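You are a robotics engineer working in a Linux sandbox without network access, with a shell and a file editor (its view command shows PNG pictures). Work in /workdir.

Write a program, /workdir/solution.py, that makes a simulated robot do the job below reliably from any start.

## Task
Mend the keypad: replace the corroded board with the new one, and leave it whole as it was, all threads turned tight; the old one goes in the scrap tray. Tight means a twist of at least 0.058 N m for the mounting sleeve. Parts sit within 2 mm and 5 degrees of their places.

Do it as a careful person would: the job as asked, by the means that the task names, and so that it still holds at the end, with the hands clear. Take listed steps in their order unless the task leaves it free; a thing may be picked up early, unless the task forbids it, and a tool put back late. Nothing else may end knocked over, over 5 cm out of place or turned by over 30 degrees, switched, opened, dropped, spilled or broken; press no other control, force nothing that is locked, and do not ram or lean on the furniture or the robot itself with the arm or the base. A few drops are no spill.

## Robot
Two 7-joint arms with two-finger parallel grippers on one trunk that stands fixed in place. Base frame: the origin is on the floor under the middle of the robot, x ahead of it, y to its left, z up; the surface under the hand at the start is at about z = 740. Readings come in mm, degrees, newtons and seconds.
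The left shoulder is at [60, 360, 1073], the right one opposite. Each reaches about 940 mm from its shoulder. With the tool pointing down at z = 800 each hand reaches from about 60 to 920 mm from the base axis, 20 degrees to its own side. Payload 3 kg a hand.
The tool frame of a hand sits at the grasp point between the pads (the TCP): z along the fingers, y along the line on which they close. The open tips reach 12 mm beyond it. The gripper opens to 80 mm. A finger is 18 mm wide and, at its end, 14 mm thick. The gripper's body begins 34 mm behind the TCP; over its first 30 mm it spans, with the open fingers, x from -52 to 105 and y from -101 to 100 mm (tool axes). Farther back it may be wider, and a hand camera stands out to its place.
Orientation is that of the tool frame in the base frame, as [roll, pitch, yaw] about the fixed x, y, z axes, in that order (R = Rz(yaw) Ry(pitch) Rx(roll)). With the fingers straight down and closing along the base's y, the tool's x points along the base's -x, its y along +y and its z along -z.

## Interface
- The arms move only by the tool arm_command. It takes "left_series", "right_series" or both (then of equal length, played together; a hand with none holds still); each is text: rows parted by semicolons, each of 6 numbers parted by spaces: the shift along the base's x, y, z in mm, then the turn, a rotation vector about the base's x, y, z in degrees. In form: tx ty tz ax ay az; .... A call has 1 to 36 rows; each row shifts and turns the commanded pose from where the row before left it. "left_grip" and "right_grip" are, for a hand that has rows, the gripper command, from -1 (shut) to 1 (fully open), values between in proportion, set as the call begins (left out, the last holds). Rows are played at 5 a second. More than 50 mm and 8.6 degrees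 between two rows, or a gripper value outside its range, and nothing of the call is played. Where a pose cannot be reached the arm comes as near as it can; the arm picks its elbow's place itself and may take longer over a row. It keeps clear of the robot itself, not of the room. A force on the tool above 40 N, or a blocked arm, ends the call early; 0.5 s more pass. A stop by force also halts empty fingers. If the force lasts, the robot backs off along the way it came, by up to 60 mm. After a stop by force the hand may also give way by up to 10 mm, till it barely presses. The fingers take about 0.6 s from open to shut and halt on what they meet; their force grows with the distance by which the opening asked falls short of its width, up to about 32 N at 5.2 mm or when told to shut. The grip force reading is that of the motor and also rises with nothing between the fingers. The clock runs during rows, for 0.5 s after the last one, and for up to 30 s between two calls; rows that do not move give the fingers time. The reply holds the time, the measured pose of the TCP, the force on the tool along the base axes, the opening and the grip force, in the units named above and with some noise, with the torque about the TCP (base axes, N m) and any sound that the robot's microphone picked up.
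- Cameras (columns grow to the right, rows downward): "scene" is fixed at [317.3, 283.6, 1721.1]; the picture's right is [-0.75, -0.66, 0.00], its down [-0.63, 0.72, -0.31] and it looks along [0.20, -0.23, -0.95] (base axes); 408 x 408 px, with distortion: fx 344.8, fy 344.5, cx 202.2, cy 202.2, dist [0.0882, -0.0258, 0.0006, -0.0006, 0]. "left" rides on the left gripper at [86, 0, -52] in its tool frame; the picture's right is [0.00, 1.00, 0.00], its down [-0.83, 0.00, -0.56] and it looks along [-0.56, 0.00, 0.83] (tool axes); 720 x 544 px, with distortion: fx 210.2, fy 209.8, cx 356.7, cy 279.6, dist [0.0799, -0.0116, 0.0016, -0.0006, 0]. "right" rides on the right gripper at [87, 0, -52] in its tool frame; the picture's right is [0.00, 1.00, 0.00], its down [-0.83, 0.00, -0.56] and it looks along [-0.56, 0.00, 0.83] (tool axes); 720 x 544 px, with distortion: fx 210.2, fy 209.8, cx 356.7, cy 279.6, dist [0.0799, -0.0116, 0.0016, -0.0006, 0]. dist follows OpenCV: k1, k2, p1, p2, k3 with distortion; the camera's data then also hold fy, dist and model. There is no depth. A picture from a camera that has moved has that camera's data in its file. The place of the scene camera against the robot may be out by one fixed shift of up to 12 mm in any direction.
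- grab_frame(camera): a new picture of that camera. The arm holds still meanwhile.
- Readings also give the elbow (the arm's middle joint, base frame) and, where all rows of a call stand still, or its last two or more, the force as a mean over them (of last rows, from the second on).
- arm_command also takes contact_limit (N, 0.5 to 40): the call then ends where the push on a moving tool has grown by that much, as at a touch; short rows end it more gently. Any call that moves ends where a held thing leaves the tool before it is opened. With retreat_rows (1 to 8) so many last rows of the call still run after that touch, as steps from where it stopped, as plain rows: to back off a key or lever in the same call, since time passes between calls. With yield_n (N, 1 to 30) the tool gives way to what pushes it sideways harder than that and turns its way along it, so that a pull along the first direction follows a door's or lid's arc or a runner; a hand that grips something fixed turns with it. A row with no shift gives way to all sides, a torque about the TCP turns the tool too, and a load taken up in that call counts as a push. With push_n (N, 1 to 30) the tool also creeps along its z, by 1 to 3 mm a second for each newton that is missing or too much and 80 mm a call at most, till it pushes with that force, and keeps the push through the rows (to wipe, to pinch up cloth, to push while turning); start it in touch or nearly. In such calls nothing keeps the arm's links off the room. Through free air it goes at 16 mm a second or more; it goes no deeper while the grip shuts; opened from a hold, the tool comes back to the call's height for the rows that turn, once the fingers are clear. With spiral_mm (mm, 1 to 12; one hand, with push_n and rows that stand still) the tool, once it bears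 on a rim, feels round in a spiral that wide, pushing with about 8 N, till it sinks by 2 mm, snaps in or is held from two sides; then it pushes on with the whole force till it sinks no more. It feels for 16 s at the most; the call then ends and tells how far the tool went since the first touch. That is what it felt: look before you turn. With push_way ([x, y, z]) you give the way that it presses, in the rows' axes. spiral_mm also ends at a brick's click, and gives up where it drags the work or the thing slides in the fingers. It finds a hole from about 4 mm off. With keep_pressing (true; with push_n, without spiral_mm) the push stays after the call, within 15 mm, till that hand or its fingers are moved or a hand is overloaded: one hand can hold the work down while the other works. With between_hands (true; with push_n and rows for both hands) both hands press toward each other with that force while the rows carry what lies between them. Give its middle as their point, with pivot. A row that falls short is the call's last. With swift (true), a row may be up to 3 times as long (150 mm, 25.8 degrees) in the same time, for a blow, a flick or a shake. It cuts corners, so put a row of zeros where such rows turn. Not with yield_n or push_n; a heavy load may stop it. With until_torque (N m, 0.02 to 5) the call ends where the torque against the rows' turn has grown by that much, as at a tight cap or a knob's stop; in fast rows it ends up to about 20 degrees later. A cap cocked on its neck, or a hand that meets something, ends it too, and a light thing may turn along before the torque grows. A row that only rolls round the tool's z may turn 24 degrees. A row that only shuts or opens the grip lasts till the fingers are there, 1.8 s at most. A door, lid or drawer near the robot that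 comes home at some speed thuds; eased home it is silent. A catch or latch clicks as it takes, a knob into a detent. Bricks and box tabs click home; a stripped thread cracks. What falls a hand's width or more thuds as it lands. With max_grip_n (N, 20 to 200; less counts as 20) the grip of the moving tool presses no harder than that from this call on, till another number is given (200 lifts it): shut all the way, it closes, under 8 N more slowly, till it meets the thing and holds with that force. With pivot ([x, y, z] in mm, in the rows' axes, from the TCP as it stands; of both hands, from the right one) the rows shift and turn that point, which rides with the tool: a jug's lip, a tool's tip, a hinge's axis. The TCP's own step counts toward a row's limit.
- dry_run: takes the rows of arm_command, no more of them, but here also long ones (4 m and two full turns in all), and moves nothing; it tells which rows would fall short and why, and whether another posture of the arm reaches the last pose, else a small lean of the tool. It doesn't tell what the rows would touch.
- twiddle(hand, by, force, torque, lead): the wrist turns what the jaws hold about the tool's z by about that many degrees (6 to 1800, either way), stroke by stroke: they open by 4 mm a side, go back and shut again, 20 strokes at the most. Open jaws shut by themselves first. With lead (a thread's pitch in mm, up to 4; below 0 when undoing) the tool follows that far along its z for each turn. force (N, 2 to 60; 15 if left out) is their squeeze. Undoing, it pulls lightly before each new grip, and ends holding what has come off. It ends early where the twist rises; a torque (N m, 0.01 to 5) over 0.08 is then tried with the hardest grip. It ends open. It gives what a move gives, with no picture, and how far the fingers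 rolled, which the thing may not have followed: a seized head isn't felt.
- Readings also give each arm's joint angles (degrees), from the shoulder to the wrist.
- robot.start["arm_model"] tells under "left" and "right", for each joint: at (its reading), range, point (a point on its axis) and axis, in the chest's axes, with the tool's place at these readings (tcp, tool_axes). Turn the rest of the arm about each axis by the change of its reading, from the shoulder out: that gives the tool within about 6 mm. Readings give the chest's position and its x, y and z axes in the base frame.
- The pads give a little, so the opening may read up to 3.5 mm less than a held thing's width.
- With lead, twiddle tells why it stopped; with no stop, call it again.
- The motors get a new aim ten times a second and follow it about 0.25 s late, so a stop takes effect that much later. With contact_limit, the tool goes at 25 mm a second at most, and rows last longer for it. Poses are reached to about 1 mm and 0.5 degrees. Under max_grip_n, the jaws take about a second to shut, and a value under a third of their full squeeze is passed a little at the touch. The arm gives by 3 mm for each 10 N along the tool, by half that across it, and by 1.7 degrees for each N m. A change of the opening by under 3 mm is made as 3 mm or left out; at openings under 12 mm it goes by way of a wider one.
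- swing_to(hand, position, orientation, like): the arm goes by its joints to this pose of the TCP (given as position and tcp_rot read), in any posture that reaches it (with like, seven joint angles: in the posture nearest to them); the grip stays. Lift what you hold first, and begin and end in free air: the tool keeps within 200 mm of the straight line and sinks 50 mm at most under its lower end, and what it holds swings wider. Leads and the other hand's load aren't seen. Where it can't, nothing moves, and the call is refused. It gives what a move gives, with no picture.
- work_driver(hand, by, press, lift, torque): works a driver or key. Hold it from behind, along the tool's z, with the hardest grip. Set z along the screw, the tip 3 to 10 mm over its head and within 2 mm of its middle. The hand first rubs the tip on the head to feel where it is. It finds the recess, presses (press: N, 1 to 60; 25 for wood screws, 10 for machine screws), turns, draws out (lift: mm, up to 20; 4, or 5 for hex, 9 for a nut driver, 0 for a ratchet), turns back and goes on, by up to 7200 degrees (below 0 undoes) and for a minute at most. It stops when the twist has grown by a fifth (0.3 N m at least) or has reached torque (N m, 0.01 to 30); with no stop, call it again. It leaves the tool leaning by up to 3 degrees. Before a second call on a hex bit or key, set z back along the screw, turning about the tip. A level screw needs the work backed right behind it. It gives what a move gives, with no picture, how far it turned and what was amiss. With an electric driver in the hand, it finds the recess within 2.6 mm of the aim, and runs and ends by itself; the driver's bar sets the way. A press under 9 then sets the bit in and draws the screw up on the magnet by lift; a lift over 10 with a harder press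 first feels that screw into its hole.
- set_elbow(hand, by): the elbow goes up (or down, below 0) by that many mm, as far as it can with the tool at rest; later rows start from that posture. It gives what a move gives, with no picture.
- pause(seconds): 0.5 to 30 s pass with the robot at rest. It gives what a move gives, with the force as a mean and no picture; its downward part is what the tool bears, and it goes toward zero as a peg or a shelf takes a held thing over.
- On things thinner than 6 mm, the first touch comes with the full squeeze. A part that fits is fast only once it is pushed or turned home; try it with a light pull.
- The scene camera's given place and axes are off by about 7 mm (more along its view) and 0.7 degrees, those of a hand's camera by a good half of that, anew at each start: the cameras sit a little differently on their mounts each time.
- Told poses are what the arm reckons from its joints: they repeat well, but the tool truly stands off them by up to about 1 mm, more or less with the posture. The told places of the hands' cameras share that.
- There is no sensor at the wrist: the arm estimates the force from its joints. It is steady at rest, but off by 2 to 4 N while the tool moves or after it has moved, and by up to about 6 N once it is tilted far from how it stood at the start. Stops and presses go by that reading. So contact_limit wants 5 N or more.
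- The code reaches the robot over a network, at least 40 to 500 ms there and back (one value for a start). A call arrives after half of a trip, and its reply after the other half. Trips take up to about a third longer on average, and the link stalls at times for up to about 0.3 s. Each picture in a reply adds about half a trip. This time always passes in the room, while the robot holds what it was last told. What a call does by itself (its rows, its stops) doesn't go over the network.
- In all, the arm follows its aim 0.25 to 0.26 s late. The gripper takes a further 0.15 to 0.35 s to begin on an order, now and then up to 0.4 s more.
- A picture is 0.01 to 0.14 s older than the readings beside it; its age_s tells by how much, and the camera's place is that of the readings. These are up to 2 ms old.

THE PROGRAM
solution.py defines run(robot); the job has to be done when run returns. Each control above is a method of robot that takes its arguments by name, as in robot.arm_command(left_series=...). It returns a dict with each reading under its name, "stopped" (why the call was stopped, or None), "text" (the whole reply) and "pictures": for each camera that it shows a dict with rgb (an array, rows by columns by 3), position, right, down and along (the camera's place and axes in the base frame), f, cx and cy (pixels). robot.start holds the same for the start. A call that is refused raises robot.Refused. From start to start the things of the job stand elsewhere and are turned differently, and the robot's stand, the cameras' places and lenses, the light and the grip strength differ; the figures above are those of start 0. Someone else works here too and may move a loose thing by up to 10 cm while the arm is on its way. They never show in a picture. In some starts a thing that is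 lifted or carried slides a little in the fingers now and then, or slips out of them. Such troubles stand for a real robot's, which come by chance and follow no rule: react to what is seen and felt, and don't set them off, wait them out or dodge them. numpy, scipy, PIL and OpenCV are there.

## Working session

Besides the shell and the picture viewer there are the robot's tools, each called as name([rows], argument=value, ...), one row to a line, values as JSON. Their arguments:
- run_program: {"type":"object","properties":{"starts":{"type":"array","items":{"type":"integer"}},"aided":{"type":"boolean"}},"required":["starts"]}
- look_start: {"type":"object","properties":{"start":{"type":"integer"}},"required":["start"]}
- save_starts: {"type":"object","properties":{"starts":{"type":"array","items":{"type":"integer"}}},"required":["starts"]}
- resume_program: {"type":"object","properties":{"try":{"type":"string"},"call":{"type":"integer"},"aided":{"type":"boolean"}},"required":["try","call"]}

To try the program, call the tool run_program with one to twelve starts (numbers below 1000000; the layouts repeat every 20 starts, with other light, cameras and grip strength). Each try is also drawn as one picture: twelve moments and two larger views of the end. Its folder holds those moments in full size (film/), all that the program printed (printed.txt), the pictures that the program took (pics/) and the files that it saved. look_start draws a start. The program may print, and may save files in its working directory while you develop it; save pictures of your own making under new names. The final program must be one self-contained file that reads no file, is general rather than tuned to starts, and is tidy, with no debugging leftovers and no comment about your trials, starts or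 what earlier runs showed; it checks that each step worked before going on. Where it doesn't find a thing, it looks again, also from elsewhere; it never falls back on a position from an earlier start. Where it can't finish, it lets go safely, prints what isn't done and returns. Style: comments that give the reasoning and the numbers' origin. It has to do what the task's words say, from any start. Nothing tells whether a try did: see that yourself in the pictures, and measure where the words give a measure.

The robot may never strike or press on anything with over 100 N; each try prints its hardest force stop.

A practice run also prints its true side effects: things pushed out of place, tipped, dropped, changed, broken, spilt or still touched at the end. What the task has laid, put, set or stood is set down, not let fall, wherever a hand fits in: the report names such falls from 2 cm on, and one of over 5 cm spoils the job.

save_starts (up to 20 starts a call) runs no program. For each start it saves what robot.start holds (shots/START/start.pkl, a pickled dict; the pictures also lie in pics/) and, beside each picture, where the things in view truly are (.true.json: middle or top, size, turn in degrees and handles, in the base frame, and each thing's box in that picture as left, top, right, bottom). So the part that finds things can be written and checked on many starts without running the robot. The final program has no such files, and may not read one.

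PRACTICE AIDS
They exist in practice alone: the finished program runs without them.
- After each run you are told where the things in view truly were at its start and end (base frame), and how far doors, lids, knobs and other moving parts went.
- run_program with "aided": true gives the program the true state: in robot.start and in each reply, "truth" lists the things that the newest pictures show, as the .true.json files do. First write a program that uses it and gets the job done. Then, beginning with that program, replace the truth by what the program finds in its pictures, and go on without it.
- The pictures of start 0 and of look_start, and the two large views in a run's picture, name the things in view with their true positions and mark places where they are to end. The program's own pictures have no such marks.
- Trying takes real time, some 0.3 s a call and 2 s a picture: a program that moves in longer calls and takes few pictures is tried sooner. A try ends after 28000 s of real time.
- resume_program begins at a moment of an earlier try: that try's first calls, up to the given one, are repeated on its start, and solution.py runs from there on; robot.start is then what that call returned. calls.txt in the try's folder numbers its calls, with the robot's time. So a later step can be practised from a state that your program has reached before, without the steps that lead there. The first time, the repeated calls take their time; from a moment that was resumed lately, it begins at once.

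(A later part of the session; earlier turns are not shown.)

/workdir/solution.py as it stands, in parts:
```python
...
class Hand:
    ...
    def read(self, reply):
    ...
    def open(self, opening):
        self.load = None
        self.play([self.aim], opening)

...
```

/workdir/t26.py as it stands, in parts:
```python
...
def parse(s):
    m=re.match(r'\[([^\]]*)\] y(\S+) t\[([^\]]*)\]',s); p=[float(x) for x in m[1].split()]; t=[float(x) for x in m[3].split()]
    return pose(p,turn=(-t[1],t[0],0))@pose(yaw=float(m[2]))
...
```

resume_program(try="052_start105", call=130)

```text
start 105: the program ran to its end; ended at 345 s after 0 calls; force stops 0; side effects: keypad retainer is still touched; picture: runs/062_start105/film.png
truly, at the start (base frame, mm): new board middle [641.0, -261.0, 754.0], turned -149.0 degrees; panel back plate middle [645.0, 0.0, 776.0], turned -90.0 degrees; mounting sleeve middle [645.0, 112.0, 784.0], turned -90.0 degrees; mounting sleeve middle [645.0, -132.0, 784.0], turned -90.0 degrees; scrap tray top [635.0, 290.0, 743.0], turned -90.0 degrees; scrap tray middle [635.0, 290.0, 754.0], turned -90.0 degrees; spares rest middle [655.0, -307.0, 746.0], turned -59.0 degrees; returned keypad panel middle [645.0, 0.0, 766.0], turned -90.0 degrees; keypad leaflet middle [858.0, 129.0, 873.0], turned -76.0 degrees
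truly, at the end (base frame, mm): new board middle [641.0, -261.0, 754.0], turned -149.0 degrees; panel back plate middle [532.0, 75.0, 748.0], turned -90.0 degrees; board retainer middle [454.0, -1.0, 753.0], turned -90.0 degrees; mounting sleeve middle [459.0, 160.0, 755.0], turned -90.0 degrees; mounting sleeve middle [459.0, 91.0, 755.0], turned 90.0 degrees; corroded board middle [645.0, -70.0, 761.0], turned -90.0 degrees; scrap tray top [635.0, 290.0, 743.0], turned -90.0 degrees; returned keypad panel middle [645.0, 0.0, 766.0], turned -90.0 degrees; scrap tray middle [635.0, 290.0, 754.0], turned -90.0 degrees; spares rest middle [655.0, -307.0, 746.0], turned -59.0 degrees; keypad leaflet middle [858.0, 129.0, 873.0], turned -76.0 degrees
345.1 None R [451.9, 23.0, 762.5] [0.6, 1.0, 1.1] L [0.7, -0.3, 0.2] ["right joints allow a turn about the tool's z of: [200.0, -200.0]"]
```

resume_program(try="052_start105", call=131)

```text
start 105: the program ran to its end; ended at 346 s after 0 calls; force stops 1, the hardest at 40 N; side effects: keypad retainer is still touched; picture: runs/063_start105/film.png
truly, at the start (base frame, mm): new board middle [641.0, -261.0, 754.0], turned -149.0 degrees; panel back plate middle [645.0, 0.0, 776.0], turned -90.0 degrees; mounting sleeve middle [645.0, 112.0, 784.0], turned -90.0 degrees; mounting sleeve middle [645.0, -132.0, 784.0], turned -90.0 degrees; scrap tray top [635.0, 290.0, 743.0], turned -90.0 degrees; scrap tray middle [635.0, 290.0, 754.0], turned -90.0 degrees; spares rest middle [655.0, -307.0, 746.0], turned -59.0 degrees; returned keypad panel middle [645.0, 0.0, 766.0], turned -90.0 degrees; keypad leaflet middle [858.0, 129.0, 873.0], turned -76.0 degrees
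truly, at the end (base frame, mm): new board middle [641.0, -261.0, 754.0], turned -149.0 degrees; panel back plate middle [532.0, 75.0, 748.0], turned -90.0 degrees; board retainer middle [454.0, -1.0, 745.0], turned -90.0 degrees; mounting sleeve middle [459.0, 160.0, 755.0], turned -90.0 degrees; mounting sleeve middle [459.0, 91.0, 755.0], turned 90.0 degrees; corroded board middle [645.0, -70.0, 761.0], turned -90.0 degrees; scrap tray top [635.0, 290.0, 743.0], turned -90.0 degrees; returned keypad panel middle [645.0, 0.0, 766.0], turned -90.0 degrees; scrap tray middle [635.0, 290.0, 754.0], turned -90.0 degrees; spares rest middle [655.0, -307.0, 746.0], turned -59.0 degrees; keypad leaflet middle [858.0, 129.0, 873.0], turned -76.0 degrees
346.4 stopped in row 5 (right hand): the force on the tool passed its limit at 40 N (the readings are from after the stop); the commanded pose is now the measured one R [451.5, 23.1, 755.5] [1.1, 2.0, 1.9] L [0.4, -0.4, 0.1] ["right joints allow a turn about the tool's z of: [200.0, -200.0]", 'stops so far: 1, the hardest at 40 N', 'stopped in row 5 (right hand): the force on the tool passed its limit at 40 N (the readings are from after the stop); the commanded pose is now the measured one']
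```

```bash
cd /workdir && cp old/solution_clean_052.py solution.py
```

```text
(no output)
```

```bash
cd /workdir && cat src/*.py | cmp - solution.py && echo same && grep -n -i "trial\|earlier\|run [0-9]\|start [0-9]\|debug\|TODO\|XXX" solution.py; grep -n "print(" solution.py; python - <<'E'
import ast,builtins
src=open('solution.py').read(); t=ast.parse(src)
names=[n.id for n in ast.walk(t) if isinstance(n,ast.Name) and isinstance(n.ctx,ast.Load)]+[n.attr for n in ast.walk(t) if isinstance(n,ast.Attribute) and isinstance(n.ctx,ast.Load)]
defs=[n.name for n in ast.walk(t) if isinstance(n,(ast.FunctionDef,ast.ClassDef))]+[n.id for n in ast.walk(t) if isinstance(n,ast.Name) and isinstance(n.ctx,ast.Store)]
print('unused',sorted({d for d in defs if d not in names}))
args=[a.arg for n in ast.walk(t) if isinstance(n,ast.arguments) for a in n.args+n.kwonlyargs+[x for x in (n.vararg,n.kwarg) if x]]
imps=[(a.asname or a.name) for n in ast.walk(t) if isinstance(n,(ast.Import,ast.ImportFrom)) for a in n.names]
exc=[n.name for n in ast.walk(t) if isinstance(n,ast.ExceptHandler)]
print('undefined',sorted({n.id for n in ast.walk(t) if isinstance(n,ast.Name) and n.id not in defs+args+imps+exc+dir(builtins)}))
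E
wc -l solution.py
```

```text
same
1421:                print(f"{part.name}: {mishap}")
1434:            print(f"Stopped: {trouble}. Not done: " + "; ".join(name for name, _, _ in steps[done:]))
1440:        print("The keypad is mended.")
unused ['_', '__init__', 'run']
undefined []
1443 solution.py
```

run_program(starts=[116,117,118,119,120,121,122,123,124,125,126,127])

```text
start 116: the program ran to its end; ended at 747 s after 303 calls; force stops 0; side effects: none; picture: runs/064_start116/film.png
truly, at the start (base frame, mm): new board middle [346.0, -298.0, 749.0], turned 131.0 degrees; panel back plate middle [495.0, 0.0, 776.0], turned -90.0 degrees; mounting sleeve middle [495.0, 112.0, 784.0], turned -90.0 degrees; mounting sleeve middle [495.0, -132.0, 784.0], turned -90.0 degrees; scrap tray top [485.0, 290.0, 743.0], turned -90.0 degrees; keypad leaflet middle [696.0, -81.0, 873.0], turned -91.0 degrees; spares rest middle [340.0, -199.0, 746.0], turned -66.0 degrees; returned keypad panel middle [495.0, 0.0, 766.0], turned -90.0 degrees; scrap tray middle [485.0, 290.0, 754.0], turned -90.0 degrees
truly, at the end (base frame, mm): panel back plate middle [495.0, 0.0, 776.0], turned -90.0 degrees; mounting sleeve middle [495.0, 112.0, 784.0], turned -108.0 degrees; mounting sleeve middle [495.0, -132.0, 784.0], turned 72.0 degrees; corroded board middle [484.0, 290.0, 750.0], turned -90.0 degrees; scrap tray top [485.0, 290.0, 743.0], turned -90.0 degrees; scrap tray middle [485.0, 290.0, 754.0], turned -90.0 degrees; spares rest middle [340.0, -199.0, 746.0], turned -66.0 degrees; returned keypad panel middle [495.0, 0.0, 766.0], turned -90.0 degrees
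The keypad is mended.

start 117: the program ran to its end; ended at 773 s after 319 calls; force stops 0; side effects: none; picture: runs/064_start117/film.png
truly, at the start (base frame, mm): new board middle [494.0, -178.0, 746.0], turned 109.0 degrees; panel back plate middle [595.0, 150.0, 776.0], turned -90.0 degrees; mounting sleeve middle [595.0, 262.0, 784.0], turned -90.0 degrees; mounting sleeve middle [595.0, 18.0, 784.0], turned -90.0 degrees; scrap tray top [585.0, 440.0, 743.0], turned -90.0 degrees; spares rest middle [565.0, -115.0, 746.0], turned -90.0 degrees; returned keypad panel middle [595.0, 150.0, 766.0], turned -90.0 degrees; scrap tray middle [585.0, 440.0, 754.0], turned -90.0 degrees; keypad leaflet middle [791.0, 221.0, 873.0], turned -88.0 degrees
truly, at the end (base frame, mm): panel back plate middle [594.0, 150.0, 776.0], turned -90.0 degrees; mounting sleeve middle [595.0, 262.0, 784.0], turned -108.0 degrees; mounting sleeve middle [595.0, 18.0, 784.0], turned 73.0 degrees; corroded board middle [584.0, 440.0, 750.0], turned -90.0 degrees; scrap tray top [585.0, 440.0, 743.0], turned -90.0 degrees; scrap tray middle [585.0, 440.0, 754.0], turned -90.0 degrees; spares rest middle [565.0, -115.0, 746.0], turned -90.0 degrees; returned keypad panel middle [595.0, 150.0, 766.0], turned -90.0 degrees
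The keypad is mended.

start 118: the program ran to its end; ended at 811 s after 324 calls; force stops 0; side effects: none; picture: runs/064_start118/film.png
truly, at the start (base frame, mm): new board middle [385.0, -68.0, 746.0], turned 162.0 degrees; panel back plate middle [545.0, 0.0, 776.0], turned -90.0 degrees; mounting sleeve middle [545.0, 112.0, 784.0], turned -90.0 degrees; mounting sleeve middle [545.0, -132.0, 784.0], turned -90.0 degrees; scrap tray top [535.0, 290.0, 743.0], turned -90.0 degrees; spares rest middle [515.0, -265.0, 746.0], turned -90.0 degrees; scrap tray middle [535.0, 290.0, 754.0], turned -90.0 degrees; returned keypad panel middle [545.0, 0.0, 766.0], turned -90.0 degrees; keypad leaflet middle [724.0, -34.0, 873.0], turned -95.0 degrees
truly, at the end (base frame, mm): panel back plate middle [546.0, 0.0, 776.0], turned -90.0 degrees; mounting sleeve middle [545.0, 112.0, 784.0], turned -108.0 degrees; mounting sleeve middle [545.0, -132.0, 784.0], turned 74.0 degrees; corroded board middle [533.0, 291.0, 750.0], turned -90.0 degrees; scrap tray top [535.0, 290.0, 743.0], turned -90.0 degrees; scrap tray middle [535.0, 290.0, 754.0], turned -90.0 degrees; spares rest middle [515.0, -265.0, 746.0], turned -90.0 degrees; returned keypad panel middle [545.0, 0.0, 766.0], turned -90.0 degrees
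The keypad is mended.

start 119: the program ran to its end; ended at 852 s after 310 calls; force stops 0; side effects: none; picture: runs/064_start119/film.png
truly, at the start (base frame, mm): new board middle [487.0, -293.0, 749.0], turned 68.0 degrees; panel back plate middle [645.0, 0.0, 776.0], turned -90.0 degrees; mounting sleeve middle [645.0, 112.0, 784.0], turned -90.0 degrees; mounting sleeve middle [645.0, -132.0, 784.0], turned -90.0 degrees; scrap tray top [635.0, 290.0, 743.0], turned -90.0 degrees; spares rest middle [546.0, -234.0, 746.0], turned -115.0 degrees; scrap tray middle [635.0, 290.0, 754.0], turned -90.0 degrees; returned keypad panel middle [645.0, 0.0, 766.0], turned -90.0 degrees
truly, at the end (base frame, mm): panel back plate middle [645.0, -1.0, 776.0], turned -90.0 degrees; mounting sleeve middle [644.0, 112.0, 784.0], turned -109.0 degrees; mounting sleeve middle [645.0, -132.0, 784.0], turned 72.0 degrees; corroded board middle [634.0, 291.0, 750.0], turned -90.0 degrees; scrap tray top [635.0, 290.0, 743.0], turned -90.0 degrees; scrap tray middle [635.0, 290.0, 754.0], turned -90.0 degrees; spares rest middle [546.0, -234.0, 746.0], turned -115.0 degrees; returned keypad panel middle [645.0, 0.0, 766.0], turned -90.0 degrees
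The keypad is mended.

start 120: the program ran to its end; ended at 818 s after 320 calls; force stops 0; side effects: none; picture: runs/064_start120/film.png
truly, at the start (base frame, mm): new board middle [510.0, -223.0, 753.0], turned -160.0 degrees; panel back plate middle [645.0, 100.0, 776.0], turned -90.0 degrees; mounting sleeve middle [645.0, 212.0, 784.0], turned -90.0 degrees; mounting sleeve middle [645.0, -32.0, 784.0], turned -90.0 degrees; scrap tray top [635.0, 390.0, 743.0], turned -90.0 degrees; scrap tray middle [635.0, 390.0, 754.0], turned -90.0 degrees; spares rest middle [530.0, -156.0, 746.0], turned -60.0 degrees; returned keypad panel middle [645.0, 100.0, 766.0], turned -90.0 degrees; keypad leaflet middle [857.0, 2.0, 873.0], turned -93.0 degrees
truly, at the end (base frame, mm): panel back plate middle [645.0, 100.0, 776.0], turned -90.0 degrees; mounting sleeve middle [645.0, 212.0, 784.0], turned -108.0 degrees; mounting sleeve middle [645.0, -32.0, 784.0], turned 71.0 degrees; corroded board middle [633.0, 389.0, 750.0], turned -90.0 degrees; scrap tray top [635.0, 390.0, 743.0], turned -90.0 degrees; spares rest middle [530.0, -156.0, 746.0], turned -60.0 degrees; scrap tray middle [635.0, 390.0, 754.0], turned -90.0 degrees; returned keypad panel middle [645.0, 100.0, 766.0], turned -90.0 degrees
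The keypad is mended.

start 121: the program ran to its end; ended at 779 s after 307 calls; force stops 0; side effects: none; picture: runs/064_start121/film.png
truly, at the start (base frame, mm): new board middle [503.0, -295.0, 754.0], turned -42.0 degrees; panel back plate middle [595.0, 50.0, 776.0], turned -90.0 degrees; mounting sleeve middle [595.0, 162.0, 784.0], turned -90.0 degrees; mounting sleeve middle [595.0, -82.0, 784.0], turned -90.0 degrees; scrap tray top [585.0, 340.0, 743.0], turned -90.0 degrees; spares rest middle [487.0, -232.0, 746.0], turned -78.0 degrees; scrap tray middle [585.0, 340.0, 754.0], turned -90.0 degrees; returned keypad panel middle [595.0, 50.0, 766.0], turned -90.0 degrees; keypad leaflet middle [861.0, 161.0, 873.0], turned -103.0 degrees
truly, at the end (base frame, mm): panel back plate middle [595.0, 50.0, 776.0], turned -90.0 degrees; mounting sleeve middle [595.0, 162.0, 784.0], turned -107.0 degrees; mounting sleeve middle [595.0, -82.0, 784.0], turned 73.0 degrees; corroded board middle [584.0, 340.0, 750.0], turned -90.0 degrees; scrap tray top [585.0, 340.0, 743.0], turned -90.0 degrees; spares rest middle [487.0, -232.0, 746.0], turned -78.0 degrees; scrap tray middle [585.0, 340.0, 754.0], turned -90.0 degrees; returned keypad panel middle [595.0, 50.0, 766.0], turned -90.0 degrees
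The keypad is mended.

start 122: the program ran to its end; ended at 887 s after 337 calls; force stops 0; side effects: none; picture: runs/064_start122/film.png
truly, at the start (base frame, mm): new board middle [611.0, -145.0, 759.0], turned -61.0 degrees; panel back plate middle [545.0, 150.0, 776.0], turned -90.0 degrees; mounting sleeve middle [545.0, 262.0, 784.0], turned -90.0 degrees; mounting sleeve middle [545.0, 18.0, 784.0], turned -90.0 degrees; scrap tray top [535.0, 440.0, 743.0], turned -90.0 degrees; scrap tray middle [535.0, 440.0, 754.0], turned -90.0 degrees; returned keypad panel middle [545.0, 150.0, 766.0], turned -90.0 degrees; keypad leaflet middle [730.0, 213.0, 873.0], turned -95.0 degrees; spares rest middle [585.0, -122.0, 746.0], turned -95.0 degrees
truly, at the end (base frame, mm): panel back plate middle [544.0, 150.0, 776.0], turned -90.0 degrees; mounting sleeve middle [544.0, 262.0, 784.0], turned 71.0 degrees; mounting sleeve middle [545.0, 18.0, 784.0], turned 72.0 degrees; corroded board middle [534.0, 440.0, 750.0], turned -90.0 degrees; scrap tray top [535.0, 440.0, 743.0], turned -90.0 degrees; scrap tray middle [535.0, 440.0, 754.0], turned -90.0 degrees; spares rest middle [585.0, -122.0, 746.0], turned -95.0 degrees; returned keypad panel middle [544.0, 150.0, 766.0], turned -90.0 degrees
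retainer: it is not where it was
The keypad is mended.

start 123: the program ran to its end; ended at 812 s after 315 calls; force stops 0; side effects: none; picture: runs/064_start123/film.png
truly, at the start (base frame, mm): new board middle [486.0, -88.0, 746.0], turned 156.0 degrees; panel back plate middle [645.0, 100.0, 776.0], turned -90.0 degrees; mounting sleeve middle [645.0, 212.0, 784.0], turned -90.0 degrees; mounting sleeve middle [645.0, -32.0, 784.0], turned -90.0 degrees; scrap tray top [635.0, 390.0, 743.0], turned -90.0 degrees; scrap tray middle [635.0, 390.0, 754.0], turned -90.0 degrees; spares rest middle [615.0, -165.0, 746.0], turned -90.0 degrees; returned keypad panel middle [645.0, 100.0, 766.0], turned -90.0 degrees
truly, at the end (base frame, mm): panel back plate middle [644.0, 100.0, 776.0], turned -90.0 degrees; mounting sleeve middle [644.0, 212.0, 784.0], turned 74.0 degrees; mounting sleeve middle [645.0, -32.0, 784.0], turned 72.0 degrees; corroded board middle [634.0, 390.0, 750.0], turned -90.0 degrees; scrap tray top [635.0, 390.0, 743.0], turned -90.0 degrees; scrap tray middle [635.0, 390.0, 754.0], turned -90.0 degrees; spares rest middle [615.0, -165.0, 746.0], turned -90.0 degrees; returned keypad panel middle [645.0, 100.0, 766.0], turned -90.0 degrees
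The keypad is mended.

start 124: the program ran to its end; ended at 794 s after 319 calls; force stops 0; side effects: none; picture: runs/064_start124/film.png
truly, at the start (base frame, mm): new board middle [474.0, -165.0, 746.0], turned -139.0 degrees; panel back plate middle [645.0, 0.0, 776.0], turned -90.0 degrees; mounting sleeve middle [645.0, 112.0, 784.0], turned -90.0 degrees; mounting sleeve middle [645.0, -132.0, 784.0], turned -90.0 degrees; scrap tray top [635.0, 290.0, 743.0], turned -90.0 degrees; spares rest middle [615.0, -265.0, 746.0], turned -90.0 degrees; scrap tray middle [635.0, 290.0, 754.0], turned -90.0 degrees; returned keypad panel middle [645.0, 0.0, 766.0], turned -90.0 degrees; keypad leaflet middle [888.0, 86.0, 873.0], turned -72.0 degrees
truly, at the end (base frame, mm): panel back plate middle [645.0, 1.0, 776.0], turned -90.0 degrees; mounting sleeve middle [645.0, 112.0, 784.0], turned -111.0 degrees; mounting sleeve middle [645.0, -132.0, 784.0], turned 72.0 degrees; corroded board middle [633.0, 291.0, 750.0], turned -90.0 degrees; scrap tray top [635.0, 290.0, 743.0], turned -90.0 degrees; scrap tray middle [635.0, 290.0, 754.0], turned -90.0 degrees; spares rest middle [615.0, -265.0, 746.0], turned -90.0 degrees; returned keypad panel middle [645.0, 0.0, 766.0], turned -90.0 degrees
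The keypad is mended.

start 125: the program ran to its end; ended at 811 s after 312 calls; force stops 0; side effects: none; picture: runs/064_start125/film.png
truly, at the start (base frame, mm): new board middle [641.0, -262.0, 754.0], turned -149.0 degrees; panel back plate middle [645.0, 0.0, 776.0], turned -90.0 degrees; mounting sleeve middle [645.0, 112.0, 784.0], turned -90.0 degrees; mounting sleeve middle [645.0, -132.0, 784.0], turned -90.0 degrees; scrap tray top [635.0, 290.0, 743.0], turned -90.0 degrees; spares rest middle [655.0, -307.0, 746.0], turned -59.0 degrees; scrap tray middle [635.0, 290.0, 754.0], turned -90.0 degrees; returned keypad panel middle [645.0, 0.0, 766.0], turned -90.0 degrees; keypad leaflet middle [858.0, 129.0, 873.0], turned -76.0 degrees
truly, at the end (base frame, mm): panel back plate middle [645.0, 0.0, 776.0], turned -90.0 degrees; mounting sleeve middle [645.0, 112.0, 784.0], turned -112.0 degrees; mounting sleeve middle [645.0, -132.0, 784.0], turned 77.0 degrees; corroded board middle [633.0, 290.0, 750.0], turned -90.0 degrees; scrap tray top [635.0, 290.0, 743.0], turned -90.0 degrees; scrap tray middle [635.0, 290.0, 754.0], turned -90.0 degrees; spares rest middle [655.0, -307.0, 746.0], turned -59.0 degrees; returned keypad panel middle [645.0, 0.0, 766.0], turned -90.0 degrees; keypad leaflet middle [858.0, 129.0, 873.0], turned -76.0 degrees
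The keypad is mended.

start 126: the program ran to its end; ended at 735 s after 299 calls; force stops 0; side effects: none; picture: runs/064_start126/film.png
truly, at the start (base frame, mm): new board middle [648.0, -292.0, 755.0], turned -60.0 degrees; panel back plate middle [595.0, 0.0, 776.0], turned -90.0 degrees; mounting sleeve middle [595.0, 112.0, 784.0], turned -90.0 degrees; mounting sleeve middle [595.0, -132.0, 784.0], turned -90.0 degrees; scrap tray top [585.0, 290.0, 743.0], turned -90.0 degrees; spares rest middle [694.0, -294.0, 746.0], turned -68.0 degrees; returned keypad panel middle [595.0, 0.0, 766.0], turned -90.0 degrees; scrap tray middle [585.0, 290.0, 754.0], turned -90.0 degrees; keypad leaflet middle [817.0, 32.0, 873.0], turned -76.0 degrees
truly, at the end (base frame, mm): panel back plate middle [595.0, 0.0, 776.0], turned -90.0 degrees; mounting sleeve middle [595.0, 112.0, 784.0], turned -106.0 degrees; mounting sleeve middle [595.0, -132.0, 784.0], turned 72.0 degrees; corroded board middle [584.0, 290.0, 750.0], turned -90.0 degrees; scrap tray top [585.0, 290.0, 743.0], turned -90.0 degrees; scrap tray middle [585.0, 290.0, 754.0], turned -90.0 degrees; spares rest middle [694.0, -294.0, 746.0], turned -68.0 degrees; returned keypad panel middle [595.0, 0.0, 766.0], turned -90.0 degrees
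The keypad is mended.

start 127: the program ran to its end; ended at 787 s after 302 calls; force stops 0; side effects: none; picture: runs/064_start127/film.png
truly, at the start (base frame, mm): new board middle [637.0, -339.0, 746.0], turned 18.0 degrees; panel back plate middle [545.0, 0.0, 776.0], turned -90.0 degrees; mounting sleeve middle [545.0, 112.0, 784.0], turned -90.0 degrees; mounting sleeve middle [545.0, -132.0, 784.0], turned -90.0 degrees; scrap tray top [535.0, 290.0, 743.0], turned -90.0 degrees; scrap tray middle [535.0, 290.0, 754.0], turned -90.0 degrees; keypad leaflet middle [780.0, 118.0, 873.0], turned -75.0 degrees; returned keypad panel middle [545.0, 0.0, 766.0], turned -90.0 degrees; spares rest middle [515.0, -265.0, 746.0], turned -90.0 degrees
truly, at the end (base frame, mm): panel back plate middle [545.0, 0.0, 776.0], turned -90.0 degrees; mounting sleeve middle [545.0, 112.0, 784.0], turned -106.0 degrees; mounting sleeve middle [545.0, -132.0, 784.0], turned 73.0 degrees; corroded board middle [533.0, 291.0, 750.0], turned -90.0 degrees; scrap tray top [535.0, 290.0, 743.0], turned -90.0 degrees; scrap tray middle [535.0, 290.0, 754.0], turned -90.0 degrees; spares rest middle [515.0, -265.0, 746.0], turned -90.0 degrees; returned keypad panel middle [545.0, 0.0, 766.0], turned -90.0 degrees
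The keypad is mended.
```

```bash
cd /workdir && cmp solution.py old/solution_clean_052.py && cmp solution.py runs/064_start127/solution.py && echo final file is the tested one
```

```text
final file is the tested one
```

View /workdir/runs/064_start122/film.png

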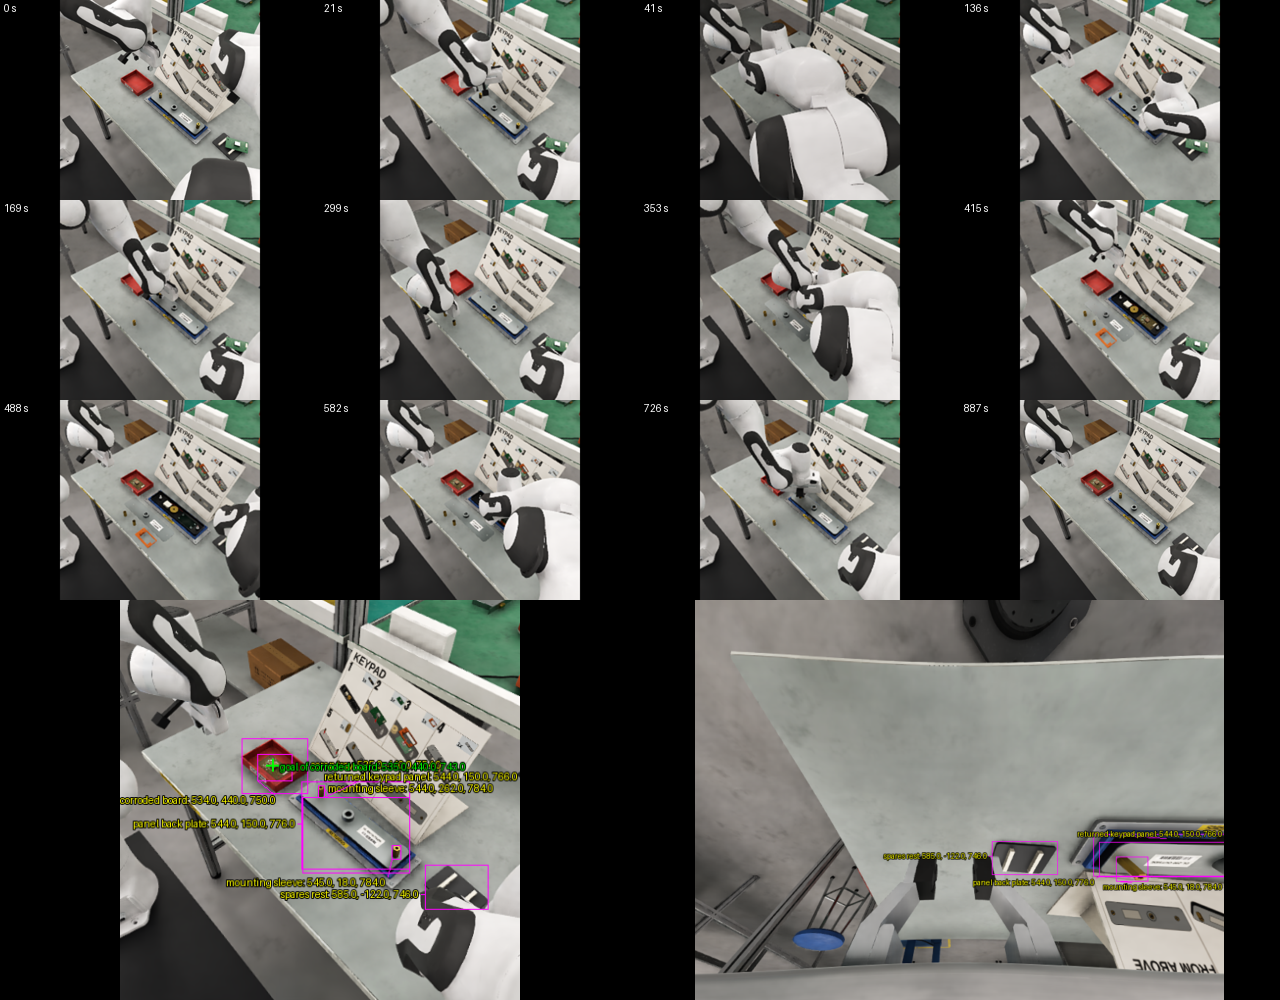

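```bash
cd /workdir && for d in runs/017_* runs/035_start62; do if ! grep -q "is mended" $d/printed.txt; then echo "== $d"; grep -v "^ \|^[0-9]" $d/printed.txt | cut -c1-170 | tail -8; fi; done; cat runs/052_*/printed.txt runs/064_*/printed.txt | sort | uniq -c
```

```text
== runs/017_start23
left sleeve: it slipped out of the fingers
Stopped: the left sleeve is out of reach. Not done: take off the left sleeve; take off the back plate; take out the retainer; put the corroded board in the scrap tray; pu
== runs/017_start34
left sleeve: it slipped out of the fingers
left sleeve: the hand was stopped on its way
left sleeve: the hand was stopped on its way
left sleeve: it does not lie still
left sleeve: the hand was stopped on its way
left sleeve: the hand was stopped on its way
Stopped: the left sleeve keeps going wrong. Not done: take off the left sleeve; take off the back plate; take out the retainer; put the corroded board in the scrap tray; 
== runs/035_start62
retainer: it was stopped on its way
Stopped: the housing does not lie in its fixture. Not done: take out the retainer; put the corroded board in the scrap tray; put in the new board; put back the retainer; 
     24 The keypad is mended.
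      2 new board: it is not where it was
      1 retainer: it is not where it was
```

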